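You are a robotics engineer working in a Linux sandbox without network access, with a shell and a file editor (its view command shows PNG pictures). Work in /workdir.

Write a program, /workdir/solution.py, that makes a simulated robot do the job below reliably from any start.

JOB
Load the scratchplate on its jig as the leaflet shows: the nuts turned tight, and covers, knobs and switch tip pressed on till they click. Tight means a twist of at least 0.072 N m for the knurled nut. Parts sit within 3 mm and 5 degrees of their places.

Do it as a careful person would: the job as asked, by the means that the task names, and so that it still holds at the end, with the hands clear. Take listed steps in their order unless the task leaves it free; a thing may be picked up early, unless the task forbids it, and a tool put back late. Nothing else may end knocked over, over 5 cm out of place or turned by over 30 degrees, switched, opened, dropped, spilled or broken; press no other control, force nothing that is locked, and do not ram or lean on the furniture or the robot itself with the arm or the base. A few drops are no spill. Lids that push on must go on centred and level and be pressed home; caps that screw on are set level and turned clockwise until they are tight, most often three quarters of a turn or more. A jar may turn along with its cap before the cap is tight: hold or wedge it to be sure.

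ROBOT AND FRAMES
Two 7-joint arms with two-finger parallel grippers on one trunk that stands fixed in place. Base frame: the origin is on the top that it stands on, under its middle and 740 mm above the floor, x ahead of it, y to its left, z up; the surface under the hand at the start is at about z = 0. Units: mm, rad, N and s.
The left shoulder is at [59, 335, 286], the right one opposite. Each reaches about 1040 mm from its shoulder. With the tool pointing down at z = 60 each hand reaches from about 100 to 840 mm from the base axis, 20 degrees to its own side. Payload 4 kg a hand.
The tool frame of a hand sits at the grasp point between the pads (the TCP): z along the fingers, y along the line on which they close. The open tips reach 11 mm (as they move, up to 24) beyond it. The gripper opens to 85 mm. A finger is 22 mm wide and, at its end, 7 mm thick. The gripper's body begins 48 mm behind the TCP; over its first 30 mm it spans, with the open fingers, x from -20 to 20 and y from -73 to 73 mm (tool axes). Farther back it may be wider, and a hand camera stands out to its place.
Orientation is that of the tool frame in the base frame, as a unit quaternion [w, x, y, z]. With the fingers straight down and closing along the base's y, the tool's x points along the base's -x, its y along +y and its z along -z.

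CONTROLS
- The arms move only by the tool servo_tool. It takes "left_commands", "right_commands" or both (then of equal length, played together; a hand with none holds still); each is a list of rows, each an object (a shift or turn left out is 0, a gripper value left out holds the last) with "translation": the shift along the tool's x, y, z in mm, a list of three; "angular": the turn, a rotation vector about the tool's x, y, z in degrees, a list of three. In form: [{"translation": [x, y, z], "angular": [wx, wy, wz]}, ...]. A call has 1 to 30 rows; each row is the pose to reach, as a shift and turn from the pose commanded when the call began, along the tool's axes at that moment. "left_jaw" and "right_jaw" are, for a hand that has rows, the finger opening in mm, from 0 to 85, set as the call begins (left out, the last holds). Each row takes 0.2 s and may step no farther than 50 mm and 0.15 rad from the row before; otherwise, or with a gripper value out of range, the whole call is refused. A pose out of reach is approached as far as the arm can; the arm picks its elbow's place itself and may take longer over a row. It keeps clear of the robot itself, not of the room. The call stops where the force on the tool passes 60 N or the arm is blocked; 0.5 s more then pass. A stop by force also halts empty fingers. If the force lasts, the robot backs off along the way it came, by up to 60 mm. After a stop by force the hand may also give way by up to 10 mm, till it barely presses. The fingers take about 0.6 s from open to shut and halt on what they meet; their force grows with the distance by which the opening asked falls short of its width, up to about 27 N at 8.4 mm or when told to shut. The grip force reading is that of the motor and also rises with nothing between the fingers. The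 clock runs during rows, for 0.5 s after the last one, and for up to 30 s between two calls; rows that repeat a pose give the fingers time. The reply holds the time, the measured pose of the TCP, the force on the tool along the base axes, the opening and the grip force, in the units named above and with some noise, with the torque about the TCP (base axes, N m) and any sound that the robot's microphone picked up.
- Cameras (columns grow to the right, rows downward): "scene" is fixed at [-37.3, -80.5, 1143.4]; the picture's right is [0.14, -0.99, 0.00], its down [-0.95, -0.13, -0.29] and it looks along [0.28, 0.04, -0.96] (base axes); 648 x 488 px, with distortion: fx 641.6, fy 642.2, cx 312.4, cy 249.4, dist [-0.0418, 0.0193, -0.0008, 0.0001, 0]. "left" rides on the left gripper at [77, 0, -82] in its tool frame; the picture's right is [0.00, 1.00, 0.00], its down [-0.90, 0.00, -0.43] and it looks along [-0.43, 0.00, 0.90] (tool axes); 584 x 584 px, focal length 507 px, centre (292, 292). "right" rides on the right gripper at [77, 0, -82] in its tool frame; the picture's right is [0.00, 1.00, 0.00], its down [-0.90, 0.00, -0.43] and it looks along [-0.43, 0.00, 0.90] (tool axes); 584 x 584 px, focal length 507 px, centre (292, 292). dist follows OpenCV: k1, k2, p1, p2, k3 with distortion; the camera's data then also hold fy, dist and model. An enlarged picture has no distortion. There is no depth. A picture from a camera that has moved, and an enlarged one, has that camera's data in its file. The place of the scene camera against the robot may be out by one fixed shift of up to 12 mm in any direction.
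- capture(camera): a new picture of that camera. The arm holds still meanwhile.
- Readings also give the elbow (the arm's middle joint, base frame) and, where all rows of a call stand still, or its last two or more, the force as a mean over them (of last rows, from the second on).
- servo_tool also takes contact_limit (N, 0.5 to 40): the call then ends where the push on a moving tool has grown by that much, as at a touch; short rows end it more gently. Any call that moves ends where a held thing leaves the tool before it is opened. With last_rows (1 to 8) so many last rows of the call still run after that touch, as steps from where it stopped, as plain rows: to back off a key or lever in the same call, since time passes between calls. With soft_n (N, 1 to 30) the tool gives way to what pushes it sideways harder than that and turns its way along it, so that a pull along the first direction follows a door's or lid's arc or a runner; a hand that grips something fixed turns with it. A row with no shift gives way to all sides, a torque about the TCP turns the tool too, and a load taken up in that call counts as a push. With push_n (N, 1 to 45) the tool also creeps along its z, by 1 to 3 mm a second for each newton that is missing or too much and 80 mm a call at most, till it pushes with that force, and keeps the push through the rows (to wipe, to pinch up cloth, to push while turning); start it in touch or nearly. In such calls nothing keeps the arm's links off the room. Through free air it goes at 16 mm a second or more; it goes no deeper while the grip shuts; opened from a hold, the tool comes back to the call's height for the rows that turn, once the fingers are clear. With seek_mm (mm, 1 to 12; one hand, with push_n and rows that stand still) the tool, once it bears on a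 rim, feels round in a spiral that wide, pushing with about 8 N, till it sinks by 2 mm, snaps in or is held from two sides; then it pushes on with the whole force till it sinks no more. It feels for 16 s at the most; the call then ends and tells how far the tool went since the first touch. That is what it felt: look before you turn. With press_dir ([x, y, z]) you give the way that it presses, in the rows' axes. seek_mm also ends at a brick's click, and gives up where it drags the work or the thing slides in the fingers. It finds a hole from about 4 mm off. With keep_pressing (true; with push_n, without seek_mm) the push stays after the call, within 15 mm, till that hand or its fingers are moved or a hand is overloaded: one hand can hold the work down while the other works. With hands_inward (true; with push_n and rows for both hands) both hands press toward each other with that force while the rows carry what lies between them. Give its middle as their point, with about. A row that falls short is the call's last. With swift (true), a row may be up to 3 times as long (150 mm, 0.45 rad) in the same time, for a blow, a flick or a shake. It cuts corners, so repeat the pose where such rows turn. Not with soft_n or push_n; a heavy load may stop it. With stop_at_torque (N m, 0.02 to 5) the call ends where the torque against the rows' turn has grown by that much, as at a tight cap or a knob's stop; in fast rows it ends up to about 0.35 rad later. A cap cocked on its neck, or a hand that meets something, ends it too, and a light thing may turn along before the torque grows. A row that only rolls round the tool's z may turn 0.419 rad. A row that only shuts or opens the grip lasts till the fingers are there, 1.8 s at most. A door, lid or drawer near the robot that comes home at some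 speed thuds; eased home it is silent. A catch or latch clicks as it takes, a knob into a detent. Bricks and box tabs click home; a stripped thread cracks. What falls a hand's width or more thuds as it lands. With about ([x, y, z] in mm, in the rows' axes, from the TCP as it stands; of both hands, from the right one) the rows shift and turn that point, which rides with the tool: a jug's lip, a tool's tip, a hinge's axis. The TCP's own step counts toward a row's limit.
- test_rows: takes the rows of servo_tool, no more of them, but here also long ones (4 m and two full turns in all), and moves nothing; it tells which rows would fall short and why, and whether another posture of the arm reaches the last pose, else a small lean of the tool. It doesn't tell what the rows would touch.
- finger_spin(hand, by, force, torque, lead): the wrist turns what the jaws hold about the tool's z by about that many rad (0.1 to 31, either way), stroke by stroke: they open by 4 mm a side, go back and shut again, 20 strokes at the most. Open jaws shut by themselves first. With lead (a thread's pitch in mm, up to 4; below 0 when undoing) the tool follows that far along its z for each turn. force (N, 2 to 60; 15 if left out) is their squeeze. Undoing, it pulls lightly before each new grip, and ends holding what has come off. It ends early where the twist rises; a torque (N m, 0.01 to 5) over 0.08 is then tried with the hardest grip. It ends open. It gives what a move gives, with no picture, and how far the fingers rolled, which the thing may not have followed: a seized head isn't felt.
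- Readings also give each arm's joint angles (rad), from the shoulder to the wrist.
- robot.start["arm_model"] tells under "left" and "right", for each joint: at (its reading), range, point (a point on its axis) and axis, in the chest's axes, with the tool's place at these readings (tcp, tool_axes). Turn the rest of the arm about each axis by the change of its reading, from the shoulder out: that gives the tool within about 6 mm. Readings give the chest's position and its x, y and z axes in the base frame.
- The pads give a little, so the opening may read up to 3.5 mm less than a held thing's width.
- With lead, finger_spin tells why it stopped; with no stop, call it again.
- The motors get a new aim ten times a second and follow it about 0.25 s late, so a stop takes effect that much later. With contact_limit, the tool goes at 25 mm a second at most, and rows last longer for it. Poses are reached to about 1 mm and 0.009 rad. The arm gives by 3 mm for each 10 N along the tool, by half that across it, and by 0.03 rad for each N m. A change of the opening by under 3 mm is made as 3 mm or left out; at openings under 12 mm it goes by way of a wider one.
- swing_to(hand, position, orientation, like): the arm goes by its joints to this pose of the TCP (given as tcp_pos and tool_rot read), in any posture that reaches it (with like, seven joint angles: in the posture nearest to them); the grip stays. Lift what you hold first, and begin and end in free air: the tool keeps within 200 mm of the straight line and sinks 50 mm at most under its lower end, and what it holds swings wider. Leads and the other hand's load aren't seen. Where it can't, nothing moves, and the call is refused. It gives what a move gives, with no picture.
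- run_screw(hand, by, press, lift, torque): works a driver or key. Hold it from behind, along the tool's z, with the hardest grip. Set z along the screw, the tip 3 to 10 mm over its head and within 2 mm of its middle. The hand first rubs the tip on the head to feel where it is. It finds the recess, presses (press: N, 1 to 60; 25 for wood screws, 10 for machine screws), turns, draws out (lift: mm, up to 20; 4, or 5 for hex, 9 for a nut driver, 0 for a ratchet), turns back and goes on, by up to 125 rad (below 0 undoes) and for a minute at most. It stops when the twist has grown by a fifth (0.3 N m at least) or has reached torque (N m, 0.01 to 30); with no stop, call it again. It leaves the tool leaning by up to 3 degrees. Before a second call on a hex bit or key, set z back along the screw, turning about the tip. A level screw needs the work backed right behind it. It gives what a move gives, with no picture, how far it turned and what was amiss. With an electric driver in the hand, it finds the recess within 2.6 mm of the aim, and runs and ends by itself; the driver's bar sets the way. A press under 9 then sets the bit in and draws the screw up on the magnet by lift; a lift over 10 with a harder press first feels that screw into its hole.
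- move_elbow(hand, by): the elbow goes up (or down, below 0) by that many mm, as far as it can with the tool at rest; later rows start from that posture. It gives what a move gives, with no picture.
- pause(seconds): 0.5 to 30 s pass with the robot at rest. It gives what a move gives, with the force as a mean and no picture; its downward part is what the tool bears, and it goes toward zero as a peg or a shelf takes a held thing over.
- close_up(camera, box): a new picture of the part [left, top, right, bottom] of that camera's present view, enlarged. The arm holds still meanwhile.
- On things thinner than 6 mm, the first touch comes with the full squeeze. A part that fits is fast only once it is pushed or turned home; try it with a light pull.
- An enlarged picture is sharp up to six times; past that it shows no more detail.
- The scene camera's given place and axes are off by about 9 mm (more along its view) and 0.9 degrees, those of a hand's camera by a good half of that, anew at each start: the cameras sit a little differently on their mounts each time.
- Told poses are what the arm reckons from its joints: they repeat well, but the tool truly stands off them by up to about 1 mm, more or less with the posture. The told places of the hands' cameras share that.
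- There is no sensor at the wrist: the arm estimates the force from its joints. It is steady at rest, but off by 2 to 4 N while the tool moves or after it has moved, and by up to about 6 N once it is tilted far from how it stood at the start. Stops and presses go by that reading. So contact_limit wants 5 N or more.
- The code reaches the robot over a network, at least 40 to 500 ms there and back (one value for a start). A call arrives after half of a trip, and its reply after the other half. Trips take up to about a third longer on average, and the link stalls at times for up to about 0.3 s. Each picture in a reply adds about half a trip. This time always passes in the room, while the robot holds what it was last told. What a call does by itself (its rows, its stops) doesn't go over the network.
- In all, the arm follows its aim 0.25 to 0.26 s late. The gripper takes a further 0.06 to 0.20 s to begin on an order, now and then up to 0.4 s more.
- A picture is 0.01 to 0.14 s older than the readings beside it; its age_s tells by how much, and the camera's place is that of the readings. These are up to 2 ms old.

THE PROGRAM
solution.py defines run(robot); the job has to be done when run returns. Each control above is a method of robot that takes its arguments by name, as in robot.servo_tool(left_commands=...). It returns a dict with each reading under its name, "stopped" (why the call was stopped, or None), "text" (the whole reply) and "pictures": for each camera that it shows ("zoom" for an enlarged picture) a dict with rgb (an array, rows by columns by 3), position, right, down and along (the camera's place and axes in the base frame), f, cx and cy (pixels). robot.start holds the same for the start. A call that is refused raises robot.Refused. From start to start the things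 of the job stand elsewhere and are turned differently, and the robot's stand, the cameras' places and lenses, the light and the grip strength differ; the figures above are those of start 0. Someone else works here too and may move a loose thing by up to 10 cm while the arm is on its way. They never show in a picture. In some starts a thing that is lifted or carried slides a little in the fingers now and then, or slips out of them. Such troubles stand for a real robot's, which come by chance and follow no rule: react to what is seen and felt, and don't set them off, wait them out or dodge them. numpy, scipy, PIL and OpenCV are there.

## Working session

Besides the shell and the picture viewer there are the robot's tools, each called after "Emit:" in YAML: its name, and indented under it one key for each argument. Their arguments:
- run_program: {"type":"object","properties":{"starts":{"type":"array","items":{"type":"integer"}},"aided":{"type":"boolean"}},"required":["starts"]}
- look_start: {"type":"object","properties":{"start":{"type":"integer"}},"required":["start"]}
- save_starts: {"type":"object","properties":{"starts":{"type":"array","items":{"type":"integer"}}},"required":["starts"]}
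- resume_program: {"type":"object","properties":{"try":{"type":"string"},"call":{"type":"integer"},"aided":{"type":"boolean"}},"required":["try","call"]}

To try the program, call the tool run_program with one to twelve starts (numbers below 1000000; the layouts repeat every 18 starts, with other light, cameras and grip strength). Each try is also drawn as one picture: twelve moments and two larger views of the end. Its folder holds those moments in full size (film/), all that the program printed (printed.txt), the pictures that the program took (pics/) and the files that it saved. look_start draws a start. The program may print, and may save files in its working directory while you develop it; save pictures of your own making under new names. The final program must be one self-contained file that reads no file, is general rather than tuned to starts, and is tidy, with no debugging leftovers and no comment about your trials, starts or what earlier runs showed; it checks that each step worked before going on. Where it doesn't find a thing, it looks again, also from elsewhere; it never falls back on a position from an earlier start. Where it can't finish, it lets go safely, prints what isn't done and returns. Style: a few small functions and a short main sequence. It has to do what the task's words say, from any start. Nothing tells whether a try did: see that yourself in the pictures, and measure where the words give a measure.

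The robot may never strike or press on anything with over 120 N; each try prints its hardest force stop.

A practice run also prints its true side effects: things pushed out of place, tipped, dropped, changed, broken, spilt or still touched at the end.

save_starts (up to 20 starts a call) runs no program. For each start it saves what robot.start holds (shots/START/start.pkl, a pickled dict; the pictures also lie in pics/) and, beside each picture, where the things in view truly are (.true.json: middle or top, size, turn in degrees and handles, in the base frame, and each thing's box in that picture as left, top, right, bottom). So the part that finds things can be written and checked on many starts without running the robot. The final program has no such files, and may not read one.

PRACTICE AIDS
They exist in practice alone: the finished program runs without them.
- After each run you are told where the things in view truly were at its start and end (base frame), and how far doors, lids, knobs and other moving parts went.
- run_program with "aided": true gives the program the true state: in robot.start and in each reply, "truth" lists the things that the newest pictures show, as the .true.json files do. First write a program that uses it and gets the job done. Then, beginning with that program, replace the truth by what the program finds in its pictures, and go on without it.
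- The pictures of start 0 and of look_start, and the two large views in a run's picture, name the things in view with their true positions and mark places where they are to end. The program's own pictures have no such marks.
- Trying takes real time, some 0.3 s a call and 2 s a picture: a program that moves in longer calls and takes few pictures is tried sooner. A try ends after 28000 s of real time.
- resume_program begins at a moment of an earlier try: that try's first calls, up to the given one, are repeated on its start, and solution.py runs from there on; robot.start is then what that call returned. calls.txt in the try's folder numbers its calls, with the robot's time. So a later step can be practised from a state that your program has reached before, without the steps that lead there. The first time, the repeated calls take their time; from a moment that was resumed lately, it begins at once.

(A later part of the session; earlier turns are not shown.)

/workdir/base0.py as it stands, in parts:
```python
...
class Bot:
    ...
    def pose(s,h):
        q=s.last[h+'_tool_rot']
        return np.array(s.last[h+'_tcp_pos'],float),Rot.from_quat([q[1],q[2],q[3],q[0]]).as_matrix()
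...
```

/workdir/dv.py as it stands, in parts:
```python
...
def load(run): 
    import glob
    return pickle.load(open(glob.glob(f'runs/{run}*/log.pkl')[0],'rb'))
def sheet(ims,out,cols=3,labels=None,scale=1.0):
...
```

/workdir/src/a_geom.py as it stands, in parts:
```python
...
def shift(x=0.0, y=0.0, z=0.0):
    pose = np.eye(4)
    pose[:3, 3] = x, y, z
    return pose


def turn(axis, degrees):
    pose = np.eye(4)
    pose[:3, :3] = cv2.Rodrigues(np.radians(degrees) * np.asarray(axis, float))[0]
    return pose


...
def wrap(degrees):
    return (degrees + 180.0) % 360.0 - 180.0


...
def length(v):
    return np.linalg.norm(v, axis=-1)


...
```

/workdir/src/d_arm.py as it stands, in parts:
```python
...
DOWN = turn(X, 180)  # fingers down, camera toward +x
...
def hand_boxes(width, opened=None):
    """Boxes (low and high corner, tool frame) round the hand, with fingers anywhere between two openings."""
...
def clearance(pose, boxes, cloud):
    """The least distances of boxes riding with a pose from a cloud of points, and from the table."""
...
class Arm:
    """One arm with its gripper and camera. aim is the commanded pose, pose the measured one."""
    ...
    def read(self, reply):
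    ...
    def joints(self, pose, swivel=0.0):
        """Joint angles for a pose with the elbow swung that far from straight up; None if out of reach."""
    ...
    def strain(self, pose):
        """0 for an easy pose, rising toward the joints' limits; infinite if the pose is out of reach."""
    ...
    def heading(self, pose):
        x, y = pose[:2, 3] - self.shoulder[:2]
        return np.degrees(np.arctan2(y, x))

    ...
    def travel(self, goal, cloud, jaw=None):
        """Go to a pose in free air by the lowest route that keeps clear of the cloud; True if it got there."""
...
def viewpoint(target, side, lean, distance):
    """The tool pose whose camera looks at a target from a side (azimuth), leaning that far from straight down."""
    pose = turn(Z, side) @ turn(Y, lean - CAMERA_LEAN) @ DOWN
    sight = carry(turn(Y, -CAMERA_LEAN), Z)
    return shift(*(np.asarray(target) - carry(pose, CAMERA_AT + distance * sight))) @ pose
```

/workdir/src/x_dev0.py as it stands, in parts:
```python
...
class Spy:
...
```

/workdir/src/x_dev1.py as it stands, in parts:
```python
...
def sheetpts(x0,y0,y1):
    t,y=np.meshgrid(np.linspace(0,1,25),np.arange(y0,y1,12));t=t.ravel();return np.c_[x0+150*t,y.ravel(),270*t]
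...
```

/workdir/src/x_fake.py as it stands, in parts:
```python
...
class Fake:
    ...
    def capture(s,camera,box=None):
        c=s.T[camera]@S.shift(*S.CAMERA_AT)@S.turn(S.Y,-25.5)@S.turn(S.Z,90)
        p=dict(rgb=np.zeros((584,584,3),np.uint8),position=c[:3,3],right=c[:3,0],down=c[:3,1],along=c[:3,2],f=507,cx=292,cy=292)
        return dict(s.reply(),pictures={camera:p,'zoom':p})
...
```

View /workdir/v/m.png

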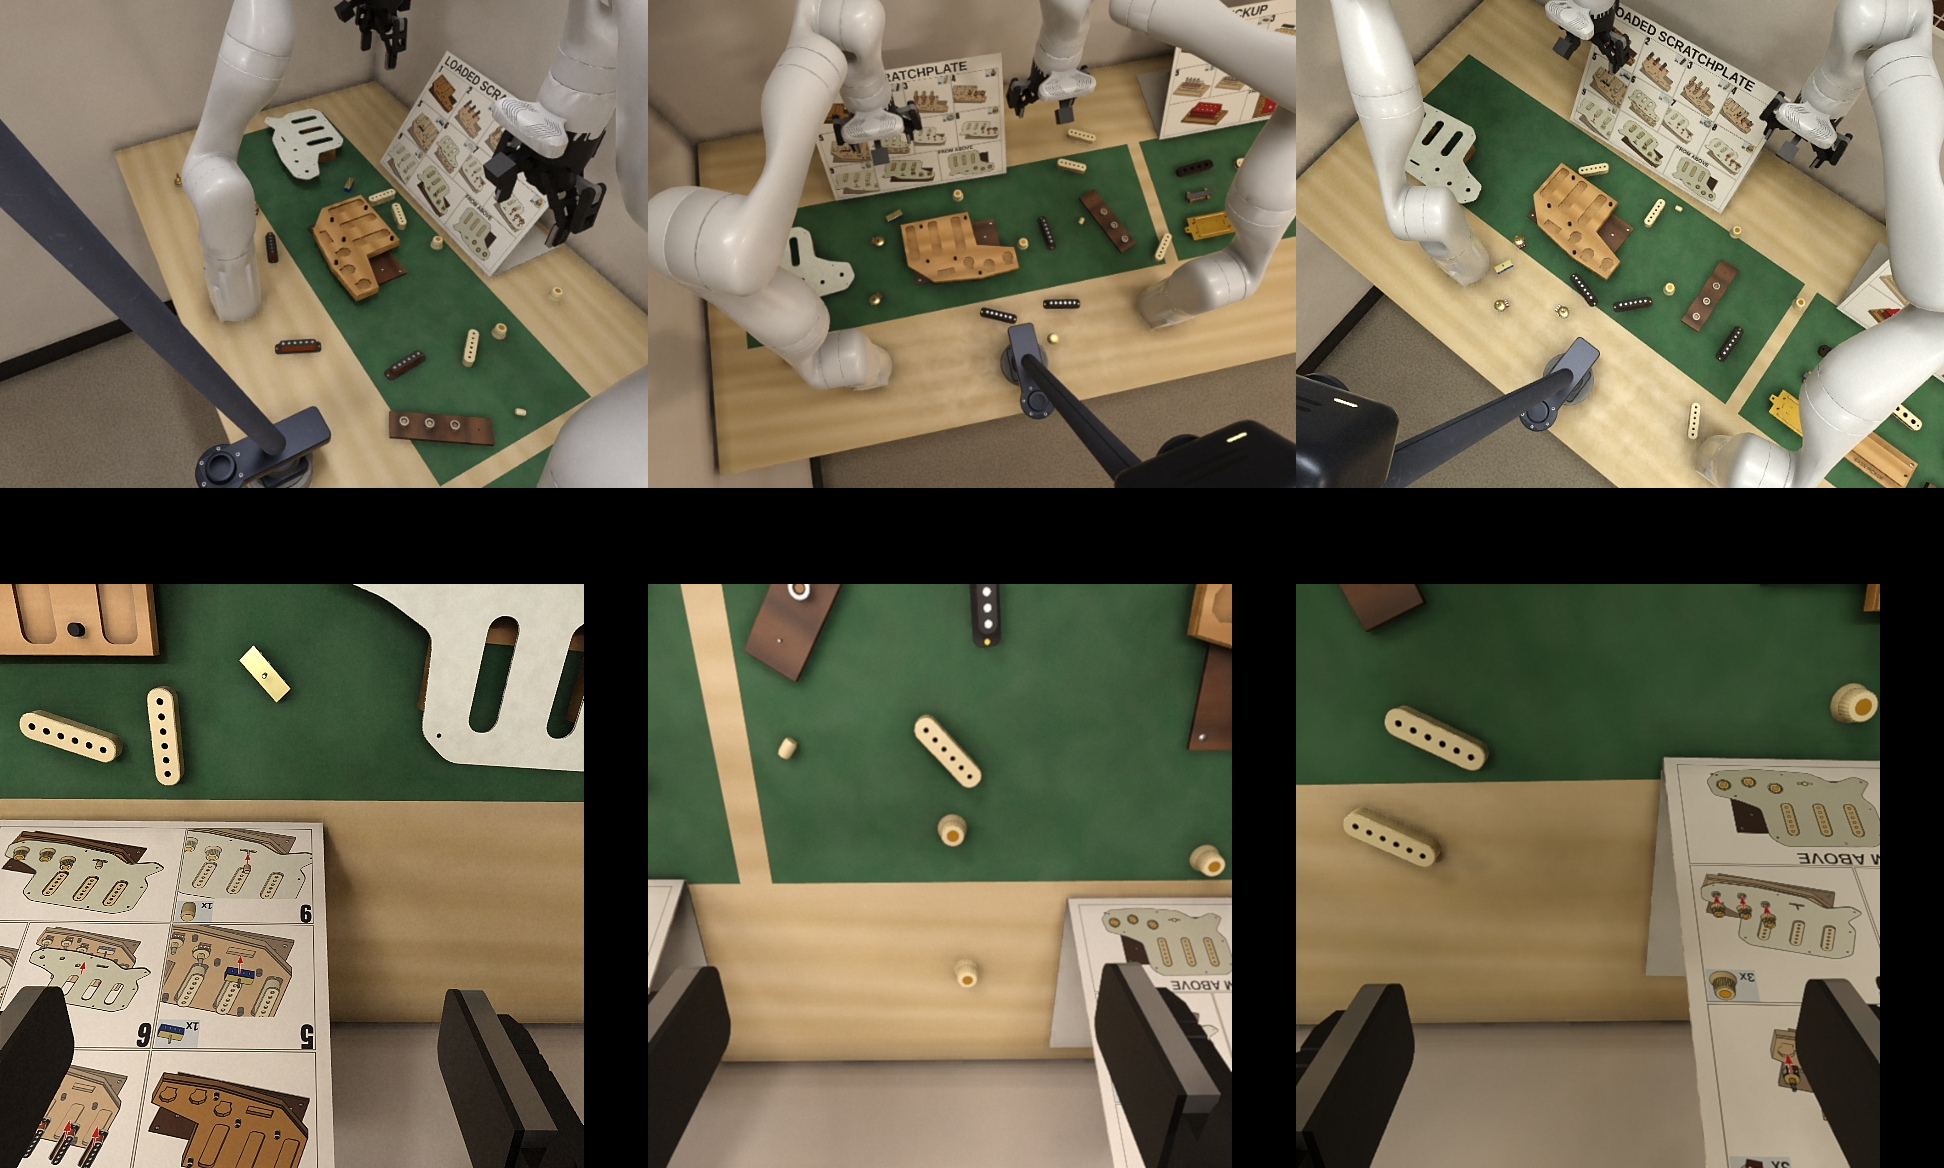

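```bash
cd /workdir; ls runs/016_start0 runs/016_start0/pics | head -60; cat runs/016_start0/pics/*zoom.json | head -5; python - <<'E'
import json,glob
for n in range(18):
    th={}
    for f in glob.glob(f'shots/{n}/pics/*.true.json'):
        for t in json.load(open(f))['things']: th[(t['name'],tuple(t['centre']))]=t
    import collections
    print(n,dict(collections.Counter(k[0] for k in th)))
E
```

```text
runs/016_start0:
calls.txt
film
film.png
log.pkl
pics
printed.txt
solution.py
tip_a.jpg
tip_b.jpg
tip_c.jpg
tip_d.jpg

runs/016_start0/pics:
456_zoom.json
456_zoom.png
458_zoom.json
458_zoom.png
467_zoom.json
467_zoom.png
469_zoom.json
469_zoom.png
474_zoom.json
474_zoom.png
477_zoom.json
477_zoom.png
479_zoom.json
479_zoom.png
480_zoom.json
480_zoom.png
482_zoom.json
482_zoom.png
483_zoom.json
483_zoom.png
485_zoom.json
485_zoom.png
489_zoom.json
489_zoom.png
494_zoom.json
494_zoom.png
{"position": [355.1, -99.3, 196.8], "right": [-0.4204, -0.9073, -0.0026], "down": [-0.8211, 0.3793, 0.4266], "along": [-0.3862, 0.1815, -0.9044], "f": 2961.6, "cx": 227.8, "cy": 99.3, "age_s": 0.095}{"position": [335.1, -180.4, 152.0], "right": [0.5732, -0.8194, -0.0005], "down": [-0.7397, -0.5178, 0.4299], "along": [-0.3524, -0.2461, -0.9029], "f": 2961.6, "cx": 210.2, "cy": 116.8, "age_s": 0.116}{"position": [449.9, -322.5, 152.3], "right": [1.0, 0.0054, 0.0028], "down": [0.0035, -0.9015, 0.4327], "along": [0.0049, -0.4327, -0.9015], "f": 2961.6, "cx": 216.1, "cy": 134.3, "age_s": 0.121}{"position": [451.3, -436.9, 166.9], "right": [1.0, -0.0095, 0.0016], "down": [-0.0075, -0.8734, -0.4871], "along": [0.006, 0.487, -0.8734], "f": 2847.7, "cx": 210.6, "cy": -572.8, "age_s": 0.095}{"position": [451.3, -436.7, 133.5], "right": [1.0, -0.0007, 0.0008], "down": [-0.0001, -0.8701, -0.493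], "along": [0.001, 0.493, -0.8701], "f": 1731.9, "cx": 232.2, "cy": -146.9, "age_s": 0.108}{"position": [350.6, -25.6, 136.3], "right": [-0.8195, -0.5731, -0.0008], "down": [-0.3181, 0.4535, 0.8326], "along": [-0.4768, 0.6826, -0.5539], "f": 1731.9, "cx": 232.2, "cy": -146.9, "age_s": 0.094}{"position": [352.9, -28.2, 113.7], "right": [-0.819, -0.5738, -0.0077], "down": [-0.2998, 0.4163, 0.8584], "along": [-0.4894, 0.7053, -0.5129], "f": 1371.1, "cx": 247.4, "cy": 21.6, "age_s": 0.105}{"position": [399.5, 356.8, 197.1], "right": [0.9519, -0.3065, 0.003], "down": [-0.1172, -0.3548, 0.9275], "along": [-0.2833, -0.8832, -0.3737], "f": 2961.6, "cx": 525.6, "cy": 338.7, "age_s": 0.114}{"position": [353.2, -27.7, 105.2], "right": [-0.8176, -0.5757, -0.0016], "down": [-0.2933, 0.4141, 0.8617], "along": [-0.4955, 0.705, -0.5074], "f": 1340.1, "cx": 244.4, "cy": -42.3, "age_s": 0.092}{"position": [399.5, 356.8, 197.0], "right": [0.9519, -0.3066, 0.0029], "down": [-0.117, -0.3547, 0.9276], "along": [-0.2834, -0.8832, -0.3735], "f": 2961.6, "cx": 525.6, "cy": 338.7, "age_s": 0.112}{"position": [399.5, 356.8, 197.0], "right": [0.9519, -0.3066, 0.0029], "down": [-0.117, -0.3547, 0.9276], "along": [-0.2834, -0.8832, -0.3735], "f": 2961.6, "cx": 525.6, "cy": 338.7, "age_s": 0.106}{"position": [399.5, 356.8, 197.0], "right": [0.9519, -0.3066, 0.0029], "down": [-0.117, -0.3547, 0.9276], "along": [-0.2834, -0.8832, -0.3735], "f": 2961.6, "cx": 525.6, "cy": 338.7, "age_s": 0.089}{"position": [399.5, 356.8, 197.0], "right": [0.9519, -0.3066, 0.0029], "down": [-0.117, -0.3546, 0.9276], "along": [-0.2834, -0.8833, -0.3735], "f": 2961.6, "cx": 525.6, "cy": 338.7, "age_s": 0.091}0 {'bare pickup': 3, 'potentiometer': 3, 'selector switch': 1, 'scratchplate': 1, 'pickup cover': 3, 'knurled nut':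 3, 'control knob': 2}
1 {'bare pickup': 3, 'potentiometer': 3, 'selector switch': 1, 'scratchplate': 1, 'pickup cover': 3, 'knurled nut': 3, 'control knob': 2}
2 {'bare pickup': 3, 'potentiometer': 3, 'selector switch': 1, 'scratchplate': 1, 'pickup cover': 3, 'knurled nut': 3, 'control knob': 2}
3 {'bare pickup': 3, 'potentiometer': 2, 'selector switch': 1, 'scratchplate': 1, 'pickup cover': 3, 'knurled nut': 3, 'control knob': 3}
4 {'bare pickup': 3, 'potentiometer': 2, 'selector switch': 1, 'scratchplate': 1, 'pickup cover': 3, 'knurled nut': 3, 'control knob': 3}
5 {'bare pickup': 3, 'potentiometer': 3, 'selector switch': 1, 'scratchplate': 1, 'pickup cover': 3, 'knurled nut': 3, 'control knob': 2}
6 {'bare pickup': 3, 'potentiometer': 3, 'selector switch': 1, 'scratchplate': 1, 'pickup cover': 3, 'knurled nut': 3, 'control knob': 2}
7 {'bare pickup': 3, 'potentiometer': 3, 'selector switch': 1, 'scratchplate': 1, 'pickup cover': 3, 'knurled nut': 3, 'control knob': 2}
8 {'bare pickup': 3, 'potentiometer': 2, 'scratchplate': 1, 'pickup cover': 3, 'knurled nut': 3, 'control knob': 3, 'switch tip': 1}
9 {'bare pickup': 3, 'potentiometer': 3, 'selector switch': 1, 'scratchplate': 1, 'pickup cover': 3, 'knurled nut': 3, 'control knob': 2}
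10 {'bare pickup': 3, 'potentiometer': 3, 'selector switch': 1, 'scratchplate': 1, 'pickup cover': 3, 'knurled nut': 3, 'control knob': 2}
11 {'bare pickup': 3, 'potentiometer': 3, 'selector switch': 1, 'scratchplate': 1, 'pickup cover': 3, 'knurled nut': 3, 'control knob': 2}
12 {'bare pickup': 3, 'potentiometer': 3, 'selector switch': 1, 'scratchplate': 1, 'pickup cover': 3, 'knurled nut': 3, 'control knob': 2}
13 {'bare pickup': 3, 'potentiometer': 3, 'selector switch': 1, 'scratchplate': 1, 'pickup cover': 3, 'knurled nut': 3, 'control knob': 2}
14 {'bare pickup': 3, 'potentiometer': 3, 'selector switch': 1, 'scratchplate': 1, 'pickup cover': 2, 'knurled nut': 3, 'control knob': 3}
15 {'bare pickup': 3, 'potentiometer': 3, 'selector switch': 1, 'scratchplate': 1, 'pickup cover': 3, 'knurled nut': 3, 'control knob': 2}
16 {'bare pickup': 2, 'potentiometer': 2, 'selector switch': 1, 'scratchplate': 1, 'pickup cover': 3, 'knurled nut': 3, 'control knob': 3, 'switch tip': 1}
17 {'bare pickup': 3, 'potentiometer': 3, 'selector switch': 1, 'scratchplate': 1, 'pickup cover': 3, 'knurled nut': 3, 'control knob': 2}
```

```bash
cd /workdir; cat > e13.py <<'E'
def swing(arm,pose):
    q=Rotation.from_matrix(pose[:3,:3]).as_quat()
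    arm.read(arm.robot.swing_to(hand=arm.name,position=pose[:3,3].tolist(),orientation=[q[3],*q[:3]],like=arm.joints(pose).tolist()))
def run(robot):
    raw=robot;robot=Spy(robot);L,R=Arm(robot,'left'),Arm(robot,'right');log=[]
    tr=raw.start['truth']
    if isinstance(tr,dict): print(tr.keys());tr=sum([v if isinstance(v,list) else v['things'] for v in tr.values()],[])
    jy=[t for t in tr if t['name']=='scratchplate'][0]['centre'][1]-360
    C=np.r_[sheetpts(520,jy-230,jy+230),sheetpts(505,jy-950,jy-540),[(x,jy+680,z) for x in range(0,750,15) for z in range(0,800,15)],
        [(45*np.cos(a),45*np.sin(a),z) for a in np.arange(0,6.3,.4) for z in range(0,900,12)],[(x,y,50) for x in range(0,650,20) for y in np.arange(jy-520,jy+520,20)]]
    def shot(arm,tag,box=None):
        r=raw.capture(camera=arm.name) if box is None else raw.close_up(camera=arm.name,box=box)
        p=dict(r['pictures'][arm.name if box is None else 'zoom']);p['rgb']=cv2.imencode('.png',np.asarray(p['rgb']))[1]
        log.append(dict(tag=tag,arm=arm.name,box=box,pic=p,pose=arm.pose,width=arm.width,truth=r.get('truth'),q=arm.angles))
    def tiles(arm,tag):
        shot(arm,tag)
        for u,v in itertools.product((0,292),(0,292)): shot(arm,tag,[u,v,u+292,v+292])
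    def parked(arm):
        y=-600 if arm.side<0 else min(jy+500,700)
        x=60+np.sqrt(430**2-(y-330*arm.side)**2);p=shift(x,y,280)
        return p@turn(Z,arm.heading(p))@DOWN
    for arm in(R,L):
        try: swing(arm,parked(arm))
        except robot.Refused as e: print('REFUSED',e);print(arm.travel(parked(arm),C))
    jobs=[('A%d'%k,(300,jy+d,0),[0],25.5,480) for k,d in enumerate((420,140,-140,-420))]
    jobs+=[('B%d'%k,(540,jy+d,0),[0],8,430) for k,d in enumerate((370,-370))]
    jobs+=[('C%d'%k,(120,jy+d,0),range(-90,91,30),30,380) for k,d in enumerate((380,0,-380))]
    todo={L:[],R:[]}
    for tag,target,sides,lean,dist in jobs:
        o=[]
        for a in(L,R):
            for s in sides:
                for dx in(0,30,60,100):
                    p=viewpoint(np.add(target,(dx,0,0)),s,lean,dist);c=a.strain(p)
                    if c<np.inf and min(clearance(p,hand_boxes(85),C))>15: o.append((c+dx/20+abs(s)/200+length(p[:2,3]-a.shoulder[:2])/300,a.side,s,dx,p))
        if not o: print('no view',tag);continue
        c,side,s,dx,p=min(o,key=lambda t:t[0]);print(tag,c,side,s,dx,p[:3,3]);todo[L if side>0 else R].append((tag,p))
    for arm in(L,R):
        for tag,p in sorted(todo[arm],key=lambda t:-arm.side*t[1][1,3]):
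            ok=arm.travel(p,C);print(tag,'travel',ok,arm.angles)
            if not ok:
                try: swing(arm,p)
                except robot.Refused as e: print('REFUSED',e);continue
            tiles(arm,tag)
        o=[]
        for s in range(0,360,15):
            for lean,dist in((25,330),(38,330),(48,380)):
                p=viewpoint((325,jy,36),s,lean,dist)
                if arm.strain(p)<1.5 and min(clearance(p,hand_boxes(85),C))>15: o.append((wrap(s-arm.heading(p)),p));break
        o.sort(key=lambda t:t[0]);print('cal',[round(t[0]) for t in o])
        if len(o)>=4:
            for k in np.linspace(0,len(o)-1,4).round().astype(int):
                ok=arm.travel(o[k][1],C);print('cal',o[k][0],ok,arm.angles)
                if ok: shot(arm,'cal')
        print('park',arm.travel(parked(arm),C),arm.angles)
    pickle.dump(dict(log=log,start=dict(raw.start),jy=jy),open('log.pkl','wb'))
E
cat src/a_geom.py src/b_parts.py src/c_vision.py src/d_arm.py src/x_dev0.py src/x_dev1.py e13.py > solution.py; python -c "
import pickle;s=pickle.load(open('shots/1/start.pkl','rb'));print(s.keys())"
```

```text
dict_keys(['stopped', 'text', 't', 'left_tcp_pos', 'left_tool_rot', 'left_force', 'left_moment', 'left_gripper_width', 'left_grasp_force', 'left_joint angles', 'left_elbow', 'right_tcp_pos', 'right_tool_rot', 'right_force', 'right_moment', 'right_gripper_width', 'right_grasp_force', 'right_joint angles', 'right_elbow', 'chest position', 'chest axes', 'pictures', 'arm_model'])
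```

Emit:
run_program:
  starts: [1,3]
  aided: true

```text
start 1: the program ran to its end; ended at 99 s after 72 calls; force stops 0; side effects: none; picture: runs/017_start1/film.png
truly, at the start (base frame, mm): bare pickup middle [425.0, -89.0, 9.0], turned -93.0 degrees; bare pickup middle [328.0, -179.0, 9.0], turned 37.0 degrees; bare pickup middle [405.0, -176.0, 9.0], turned 171.0 degrees; potentiometer middle [373.0, 204.0, 17.0], turned 84.0 degrees; potentiometer middle [237.0, 184.0, 17.0], turned -154.0 degrees; potentiometer middle [89.0, 249.0, 17.0], turned -54.0 degrees; selector switch middle [470.0, -5.0, 15.0], turned -34.0 degrees; scratchplate middle [379.0, 416.0, 37.0], turned -81.0 degrees; pickup cover middle [167.0, -184.0, 9.0], turned 96.0 degrees; pickup cover middle [187.0, 59.0, 9.0], turned -133.0 degrees; pickup cover middle [173.0, -254.0, 9.0], turned -11.0 degrees; knurled nut middle [396.0, -316.0, 18.0], turned -89.0 degrees; control knob middle [325.0, -394.0, 10.0], turned 47.0 degrees; knurled nut middle [436.0, -316.0, 18.0], turned -89.0 degrees; control knob middle [434.0, 121.0, 10.0], turned 35.0 degrees; knurled nut middle [476.0, -315.0, 18.0], turned -89.0 degrees
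truly, at the end (base frame, mm): bare pickup middle [425.0, -89.0, 9.0], turned -93.0 degrees; bare pickup middle [328.0, -179.0, 9.0], turned 37.0 degrees; bare pickup middle [405.0, -176.0, 9.0], turned 171.0 degrees; potentiometer middle [373.0, 204.0, 17.0], turned 84.0 degrees; potentiometer middle [237.0, 184.0, 17.0], turned -154.0 degrees; potentiometer middle [89.0, 249.0, 17.0], turned -54.0 degrees; selector switch middle [470.0, -5.0, 15.0], turned -34.0 degrees; scratchplate middle [379.0, 416.0, 37.0], turned -81.0 degrees; pickup cover middle [167.0, -184.0, 9.0], turned 96.0 degrees; pickup cover middle [187.0, 59.0, 9.0], turned -133.0 degrees; pickup cover middle [173.0, -254.0, 9.0], turned -11.0 degrees; knurled nut middle [396.0, -316.0, 18.0], turned -89.0 degrees; control knob middle [325.0, -394.0, 10.0], turned 47.0 degrees; knurled nut middle [436.0, -316.0, 18.0], turned -89.0 degrees; control knob middle [434.0, 121.0, 10.0], turned 35.0 degrees; knurled nut middle [476.0, -315.0, 18.0], turned -89.0 degrees
ervo_ l n20  p[386.2, 72.6, 253.0] F[1.1, -0.5, -0.4] M0.0 w85.2 q3 -0.52 q7 -1.11 
cal 53.29842952557428 True [ 0.29  0.35 -0.52  1.66  0.19  1.18 -1.11]
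  #11 t52.0 servo_ l n18  p[293.4, 110.3, 252.2] F[1.1, -0.8, 0.5] M0.21 w85.2 q3 -0.25 q7 -2.89 
cal 163.18735294493314 True [ 0.53  0.11 -0.25  1.93  0.04  1.11 -2.89]
  #12 t56.7 servo_ l n18  p[425.8, 556.8, 279.8] F[-0.9, -2.1, -1.1] M-0.05 w85.2 q3 -0.41 q7 -0.14 
park True [-0.84  0.35 -0.41  1.55  0.14  1.27 -0.14]
  #13 t59.1 servo_ r n9  p[428.9, -363.0, 351.6] F[-0.1, -0.8, -0.3] M-0.09 w85.2 q3 -0.23 q7 0.06 
A3 travel True [-0.29  0.15 -0.23  1.55  0.04  1.44  0.06]
  #14 t61.8 servo_ r n6  p[551.7, -313.9, 323.5] F[1.0, -0.5, -0.9] M0.0 w85.2 q3 -0.26 q7 -0.12 
B1 travel True [-0.16  0.24 -0.26  1.58  0.1   1.03 -0.12]
  #15 t65.3 servo_ r n10  p[430.8, -84.1, 351.5] F[1.2, -0.5, -0.7] M0.03 w85.2 q3 -0.43 q7 -0.71 
A2 travel True [ 0.29  0.35 -0.43  1.32  0.14  1.5  -0.71]
  #16 t68.8 servo_ r n10  p[226.7, 55.9, 254.0] F[0.5, -0.2, 0.2] M0.03 w85.2 q3 -0.52 q7 -1.27 
C1 travel True [ 0.74  0.39 -0.52  1.61  0.12  1.22 -1.27]
  #17 t72.6 servo_ r n12  p[178.0, 319.5, 253.4] F[1.4, -0.3, -0.4] M0.07 w85.2 q3 -0.23 q7 -2.38 right hand out of reach, approached as far as the arm can: row 11 (row 11: the arm would meet the other arm; short by 24.0 mm and 0.087 rad)
C0 travel False [ 1.3   0.91 -0.23  0.62  0.13  1.57 -2.38]
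REFUSED it found no way there; nothing moved
cal [-175, -158, -141, -124, -108, -93, -78, -64, -50, -36, -23, -9, 4, 17, 31, 44, 58, 72, 87, 102, 118, 134, 151, 168]
  #18 t75.9 servo_ r n13  p[293.4, 0.7, 253.2] F[-0.8, 0.0, 0.1] M0.01 w85.2 q3 0.03 q7 -3.04 
cal -174.82954027038 True [ 0.97  0.29  0.03  1.7  -0.01  1.17 -3.04]
  #19 t80.8 servo_ r n20  p[388.3, 56.0, 252.6] F[0.7, 0.1, -1.1] M0.02 w85.2 q3 -0.40 q7 -1.04 
cal -49.627061741212884 True [ 0.63  0.54 -0.4   1.35  0.22  1.29 -1.04]
  #20 t85.1 servo_ r n18  p[308.7, 117.5, 252.1] F[-0.4, -1.8, 0.8] M-0.06 w85.2 q3 -0.84 q7 0.40 
cal 44.0880620956292 True [ 0.61  0.66 -0.84  1.32  0.48  1.36  0.4 ]
  #21 t89.9 servo_ r n20  p[279.9, 11.3, 252.3] F[1.1, -0.4, -0.1] M-0.06 w85.2 q3 -1.50 q7 2.18 
cal 167.8463322090248 True [ 0.17  0.76 -1.5   1.67  0.76  1.46  2.18]
  #22 t96.8 servo_ r n30  p[367.7, -455.7, 272.7] F[-0.3, 0.5, 0.1] M-0.09 w85.2 q3 -1.10 q7 0.45 
  #23 t99.4 servo_ r n10  p[395.0, -599.7, 279.7] F[-0.7, 0.5, 0.3] M0.02 w85.2 q3 -0.74 q7 -0.27 
park True [-1.19  0.41 -0.74  1.55  0.28  1.29 -0.27]

start 3: the program ran to its end; ended at 118 s after 75 calls; force stops 0; side effects: none; picture: runs/017_start3/film.png
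truly, at the start (base frame, mm): bare pickup middle [176.0, 430.0, 9.0], turned -18.0 degrees; bare pickup middle [271.0, 65.0, 9.0], turned 95.0 degrees; bare pickup middle [119.0, 183.0, 9.0], turned -113.0 degrees; potentiometer middle [66.0, 725.0, 17.0], turned 88.0 degrees; potentiometer middle [187.0, 555.0, 17.0], turned -19.0 degrees; selector switch middle [423.0, 529.0, 15.0], turned 43.0 degrees; scratchplate middle [394.0, 697.0, 37.0], turned -94.0 degrees; pickup cover middle [392.0, 38.0, 9.0], turned 133.0 degrees; pickup cover middle [467.0, 454.0, 9.0], turned 90.0 degrees; pickup cover middle [467.0, 384.0, 9.0], turned -19.0 degrees; knurled nut middle [205.0, -26.0, 18.0], turned -122.0 degrees; control knob middle [494.0, 278.0, 10.0], turned -112.0 degrees; knurled nut middle [239.0, -47.0, 18.0], turned -122.0 degrees; control knob middle [619.0, 58.0, 10.0], turned 38.0 degrees; knurled nut middle [273.0, -68.0, 18.0], turned -122.0 degrees; control knob middle [463.0, 42.0, 10.0], turned -117.0 degrees
truly, at the end (base frame, mm): bare pickup middle [176.0, 430.0, 9.0], turned -18.0 degrees; bare pickup middle [271.0, 65.0, 9.0], turned 95.0 degrees; bare pickup middle [119.0, 183.0, 9.0], turned -113.0 degrees; potentiometer middle [187.0, 555.0, 17.0], turned -19.0 degrees; selector switch middle [423.0, 529.0, 15.0], turned 43.0 degrees; scratchplate middle [394.0, 697.0, 37.0], turned -94.0 degrees; pickup cover middle [392.0, 38.0, 9.0], turned 133.0 degrees; pickup cover middle [467.0, 454.0, 9.0], turned 90.0 degrees; pickup cover middle [467.0, 384.0, 9.0], turned -19.0 degrees; knurled nut middle [205.0, -26.0, 18.0], turned -122.0 degrees; control knob middle [494.0, 278.0, 10.0], turned -112.0 degrees; knurled nut middle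 [239.0, -47.0, 18.0], turned -122.0 degrees; control knob middle [619.0, 58.0, 10.0], turned 38.0 degrees; knurled nut middle [273.0, -68.0, 18.0], turned -122.0 degrees; control knob middle [463.0, 42.0, 10.0], turned -117.0 degrees; switch tip middle [388.0, -96.0, 5.0], turned -36.0 degrees
6.7, 231.0, 232.1] F[-1.1, 0.0, -0.8] M-0.3 w85.1 q3 -1.05 q7 0.98 
cal -82.19062017221268 True [-0.36  0.1  -1.05  2.1   0.31  1.11  0.98]
  #10 t57.4 servo_ l n13  p[370.4, 292.9, 252.4] F[-1.4, -0.8, 1.3] M-0.29 w85.1 q3 -0.76 q7 0.56 
cal -38.06542475993189 True [-0.57  0.13 -0.76  1.95  0.09  1.09  0.56]
  #11 t61.7 servo_ l n15  p[369.7, 381.3, 252.7] F[-2.5, 0.0, 1.0] M-0.32 w85.1 q3 -0.46 q7 -0.68 
cal 35.5291601662438 True [-0.59  0.1  -0.46  1.96  0.05  1.09 -0.68]
  #12 t65.6 servo_ l n13  p[296.9, 443.0, 232.5] F[-2.1, 0.3, 0.2] M-0.1 w85.1 q3 -0.16 q7 -1.04 
cal 79.37138454054292 True [-0.84  0.05 -0.16  2.1  -0.22  1.09 -1.04]
  #13 t69.2 servo_ l n11  p[278.6, 700.1, 279.9] F[-1.8, 0.1, -0.6] M-0.24 w85.1 q3 -0.14 q7 -0.04 
park True [-1.14  0.32 -0.14  1.56  0.04  1.26 -0.04]
  #14 t73.5 servo_ r n17  p[431.6, -82.4, 350.1] F[2.7, -1.3, 0.7] M0.03 w85.1 q3 -0.48 q7 -0.74 
A3 travel True [ 0.27  0.36 -0.48  1.32  0.17  1.5  -0.74]
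  #15 t77.8 servo_ r n6  p[550.5, -33.0, 325.1] F[3.4, 1.1, -2.0] M0.0 w85.1 q3 -0.39 q7 -0.84 
B1 travel True [ 0.41  0.49 -0.39  1.24  0.41  1.23 -0.84]
  #16 t84.3 servo_ r n16  p[212.6, 284.1, 254.5] F[2.1, 0.8, 1.2] M-0.01 w85.1 q3 -0.35 q7 -1.93 
C1 travel True [ 1.17  0.86 -0.35  0.74  0.18  1.54 -1.93]
cal [-172, -156, -140, -121, -105, 103, 119, 138, 155, 170]
  #17 t90.5 servo_ r n15  p[297.4, 230.7, 233.0] F[1.4, 3.5, -1.4] M-0.03 w85.1 q3 -0.03 q7 -2.98 
cal -172.117591052208 True [ 1.14  0.61 -0.03  1.26 -0.02  1.05 -2.98]
  #18 t93.7 servo_ r n10  p[380.4, 240.7, 232.2] F[1.3, 1.7, 1.2] M0.11 w85.1 q3 -0.25 q7 -2.07 
cal -120.73828350849186 True [ 0.87  0.85 -0.25  0.84 -0.01  1.36 -2.07]
  #19 t101.1 servo_ r n30  p[262.7, 289.8, 232.9] F[2.1, 3.4, -0.6] M-0.04 w85.1 q3 -0.73 q7 0.61 
  #20 t103.5 servo_ r n12  p[234.2, 302.1, 232.9] F[2.1, 1.8, -0.4] M-0.04 w85.1 q3 -0.80 q7 1.31 right hand out of reach, approached as far as the arm can: row 8 (row 8: the arm would meet the other arm; short by 3.0 mm and 0.087 rad)
cal 118.9512850818532 False [ 1.12  0.94 -0.8   0.82  0.8   1.52  1.31]
  #21 t107.2 servo_ r n14  p[269.5, 240.9, 231.8] F[3.0, 1.7, 0.3] M0.24 w85.1 q3 -1.14 q7 2.39 
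cal 170.17325462243588 True [ 0.73  0.87 -1.14  1.24  0.93  1.31  2.39]
  #22 t114.5 servo_ r n30  p[355.9, -339.1, 265.6] F[0.8, 1.6, -0.6] M0.21 w85.1 q3 -0.71 q7 0.92 
  #23 t118.1 servo_ r n14  p[394.9, -600.3, 279.6] F[2.2, 2.4, -1.6] M0.1 w85.1 q3 -0.36 q7 -0.12 
park True [-0.94  0.34 -0.36  1.55  0.13  1.26 -0.12]
```

```bash
cd /workdir; head -c 2500 runs/017_start1/printed.txt; cat > sv.py <<'E'
import pickle,glob,cv2,numpy as np
def load(start,run='*'):
    d=pickle.load(open(sorted(glob.glob(f'runs/{run}_start{start}/log.pkl'))[-1],'rb'))
    for e in d['log']: e['pic']['rgb']=cv2.imdecode(e['pic']['rgb'],1)
    return d
def stitched(d):
    out={}
    for e in d['log']:
        if e['tag']=='cal': continue
        if e['box'] is None: out[e['tag']]=dict(e,full=e['pic'],pic=dict(e['pic'],rgb=np.zeros((1168,1168,3),np.uint8),f=e['pic']['f']*2,cx=e['pic']['cx']*2,cy=e['pic']['cy']*2))
        else:
            u,v=e['box'][:2];out[e['tag']]['pic']['rgb'][2*v:2*v+584,2*u:2*u+584]=e['pic']['rgb']
    return out
E
python - <<'E'
import sv,dv
d=sv.load(3);print([(e['tag'],e['pic']['f'],e['pic']['cx'],e['pic']['cy'],e['pic']['rgb'].shape) for e in d['log'][:5]]);s=sv.stitched(d)
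k=sorted(s);dv.sheet([s[t]['pic']['rgb'] for t in k],'v/m.png',4,k,0.42)
print(type(d['log'][0]['truth']),d['log'][0]['truth'][:1])
E
```

```text
  #1 t7.9 swing_ r n0 {'hand': 'right', 'position': [394.66401061363024, -600.0, 280.0], 'orientation': [np.float64(5.774202657292339e-17), np.float64(0.9429988567009792), np.float64(-0.3327959679152471), np.float64(-2.0377875843827634e-17)], 'like': [-0.678534009484323, 0.3157284574496902, -0.0, 1.565701188750222, 1.2862043065698878e-16, 1.2601630073898806, -1.1558794645753384e-16]} p[394.9, -600.3, 280.2] F[-0.7, 0.2, 0.3] M-0.01 w85.2 q3 0.03 q7 0.02 
  #2 t15.6 swing_ l n0 {'hand': 'left', 'position': [425.81962768555763, 556.0, 280.0], 'orientation': [np.float64(5.890257643652064e-17), np.float64(0.961952074304704), np.float64(0.27321824013209134), np.float64(1.6729792162321926e-17)], 'like': [-0.5534739607043729, 0.316005810515432, 8.93115173557339e-17, 1.565302726980427, -1.5776502210166708e-16, 1.2602841160939344, -3.564738285731103e-17]} p[426.0, 556.2, 279.5] F[0.3, -0.8, -0.1] M-0.03 w85.2 q3 0.02 q7 0.01 
A0 1.5647816298441142 1 0 0 [429.65 476.   351.24]
A1 1.576060959335922 1 0 0 [429.65 196.   351.24]
A2 1.524707192225544 -1 0 0 [429.65 -84.   351.24]
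A3 2.2823097028553567 -1 0 0 [ 429.65 -364.    351.24]
B0 1.8098343880359438 1 0 0 [551.07 426.   324.46]
B1 1.8320146253096021 -1 0 0 [ 551.07 -314.    324.46]
C0 3.342105647947812 -1 -60 0 [173.4  343.51 253.38]
C1 1.4244848115275577 -1 0 0 [226.8   56.   253.38]
C2 2.215276869782764 1 30 0 [ 212.49 -270.6   253.38]
  #3 t17.8 servo_ l n7  p[429.4, 475.8, 351.8] F[-0.7, -0.7, 0.3] M0.0 w85.2 q3 -0.11 q7 0.35 
A0 travel True [-0.47  0.2  -0.11  1.49  0.03  1.45  0.35]
  #4 t20.4 servo_ l n6  p[550.8, 425.8, 324.9] F[-0.6, -0.7, 0.7] M0.31 w85.2 q3 -0.16 q7 0.22 
B0 travel True [-0.36  0.26 -0.16  1.55 -0.02  1.04  0.22]
  #5 t23.9 servo_ l n10  p[430.4, 196.0, 351.3] F[-0.2, -0.8, -1.4] M0.12 w85.2 q3 -0.32 q7 -0.42 
A1 travel True [ 0.1   0.21 -0.32  1.49  0.07  1.45 -0.42]
  #6 t28.9 servo_ l n17  p[213.9, -271.4, 253.2] F[0.1, -0.4, 0.7] M-0.02 w85.2 q3 -0.33 q7 -1.92 
C2 travel True [ 1.16  0.82 -0.33  0.82  0.16  1.5  -1.92]
cal [-161, -143, -126, -110, -95, -80, -65, -52, -38, -25, -12, 1, 14, 27, 40, 53, 67, 82, 96, 112, 128, 146, 163]
  #7 t36.4 servo_ l n30  p[260.5, 25.6, 252.9] F[1.1, -1.2, -0.6] M0.07 w85.2 q3 -1.46 q7 1.35 
  #8 t38.4 servo_ l n7  p[270.3, 87.6, 252.5] F[1.1, -0.1, 0.3] M-0.03 w85.2 q3 -1.75 q7 1.91 
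cal -160.96584718466363 True [-0.18  0.75 -1.75  1.91  0.73  1.44  1.91]
  #9 t42.8 servo_ l n18  p[308.9, -4.9, 251.6] F[-0.3, 0.1, -0.6] M0.05 w85.2 q3 -1.05 q7 0.4[('A0', 507.1, 292.0, 292.0, (584, 584, 3)), ('A0', 1014.2, 584.0, 584.0, (584, 584, 3)), ('A0', 1014.2, 584.0, 0.0, (584, 584, 3)), ('A0', 1014.2, 0.0, 584.0, (584, 584, 3)), ('A0', 1014.2, 0.0, 0.0, (584, 584, 3))]
<class 'list'> [{'name': 'bare pickup', 'centre': [176.0, 430.0, 9.0], 'size': [22.0, 84.0, 18.0], 'yaw': -18.0, 'tilt': 0, 'foot_top_z': [0.0, 19.0]}]
```

View /workdir/v/m.png

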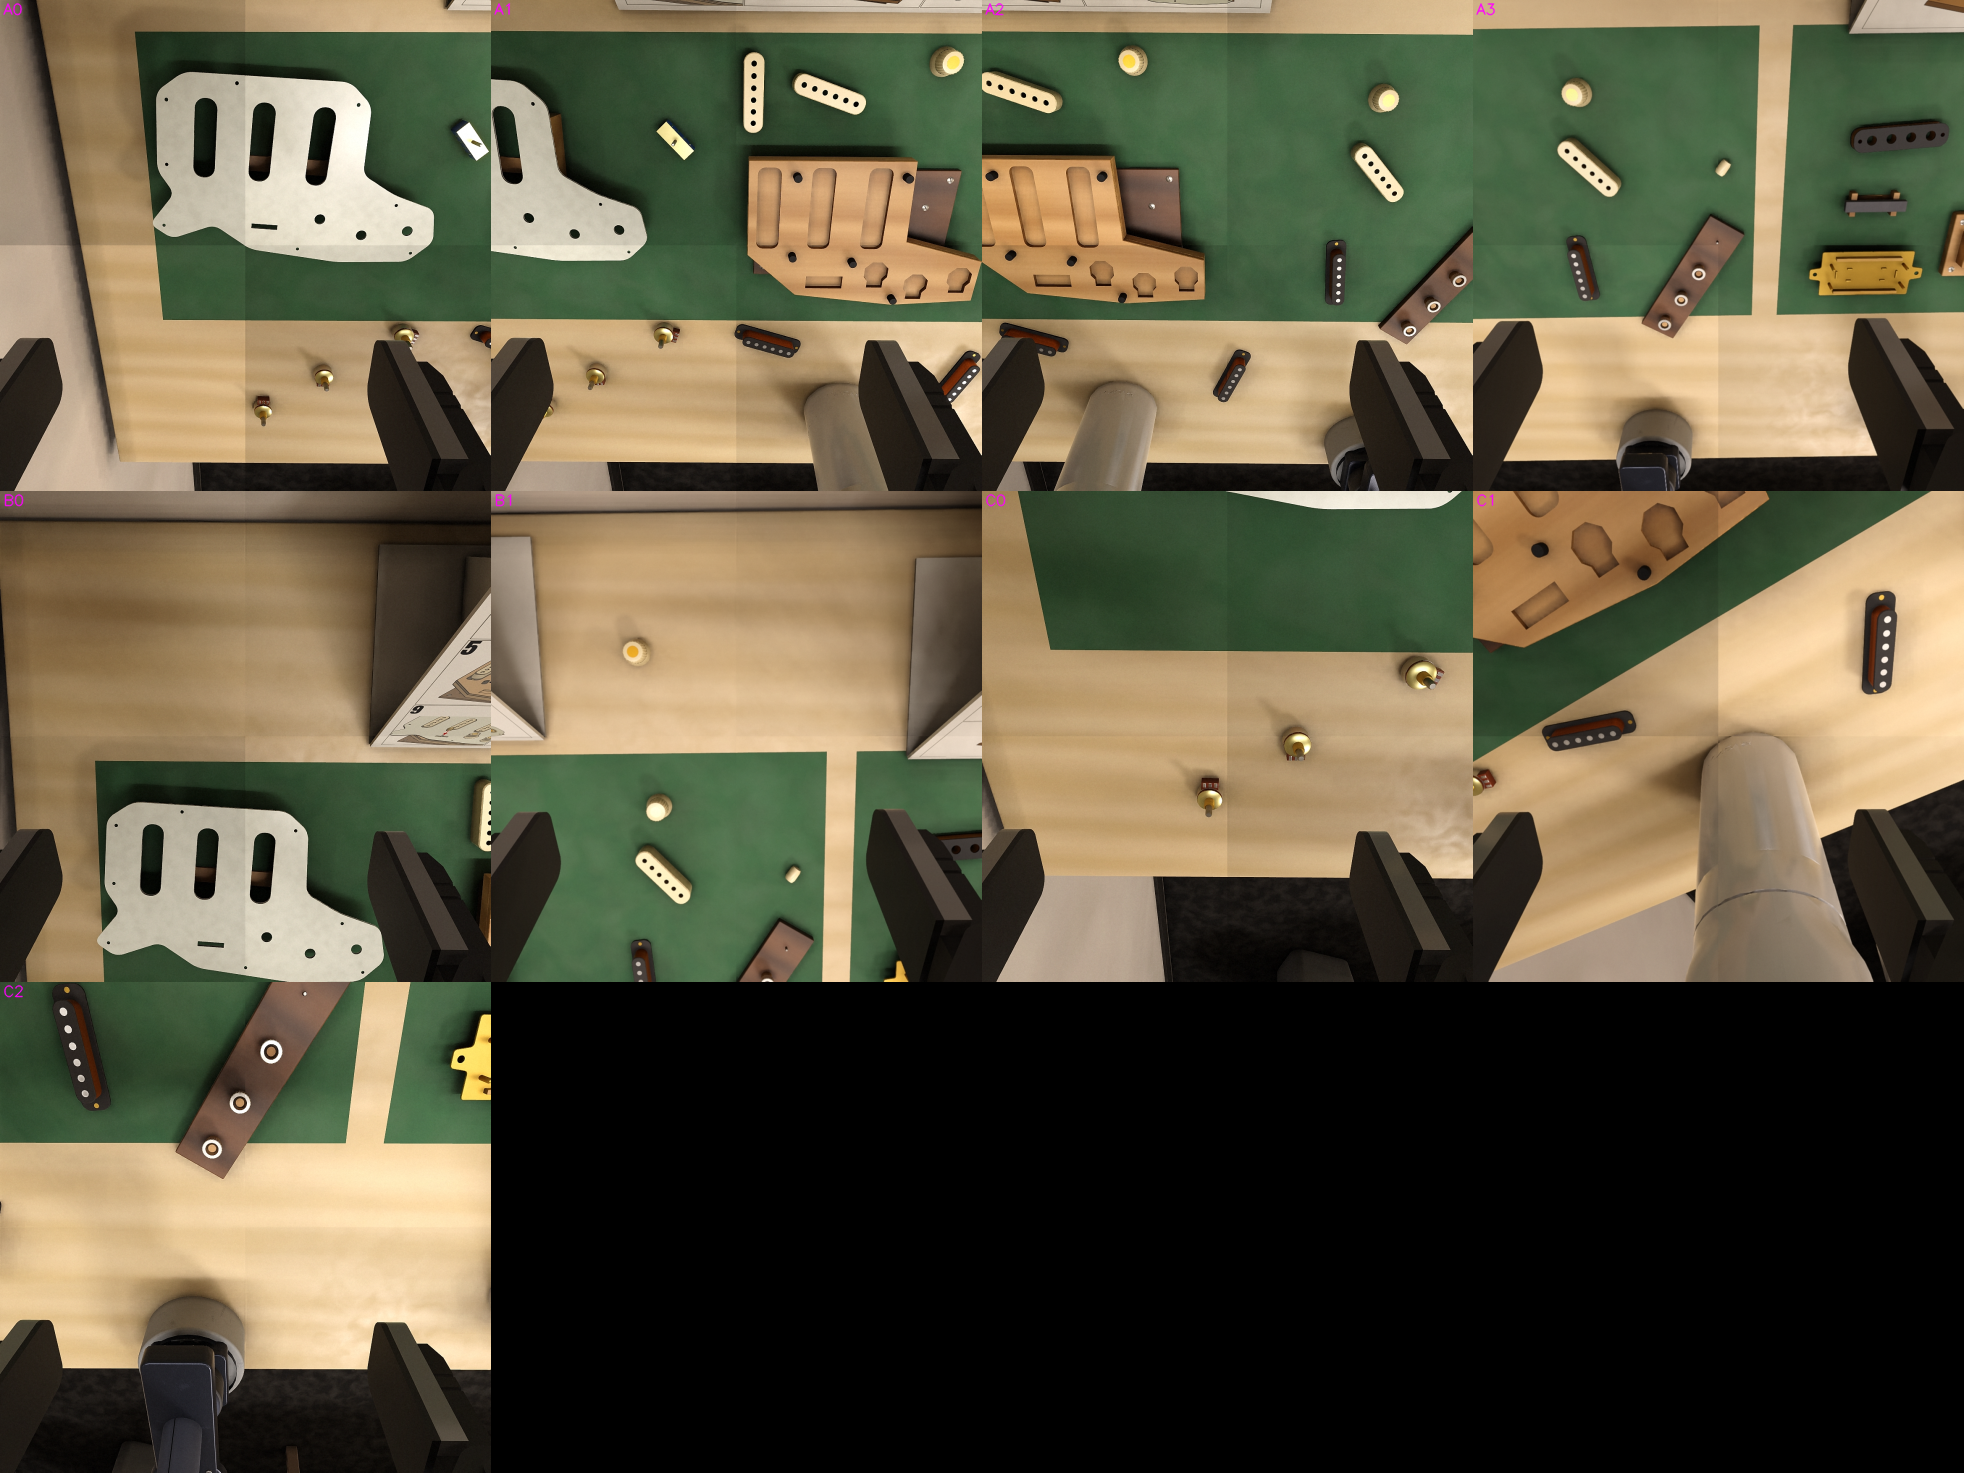

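```bash
cd /workdir; cat > quiet.py <<'E'
import builtins as _b
_out=open('trace.txt','w')
def print(*a,**k): _b.print(*a,**k,file=_out,flush=True)
E
cat src/a_geom.py src/b_parts.py src/c_vision.py src/d_arm.py src/x_dev0.py src/x_dev1.py quiet.py e13.py > solution.py
```

```text
(no output)
```

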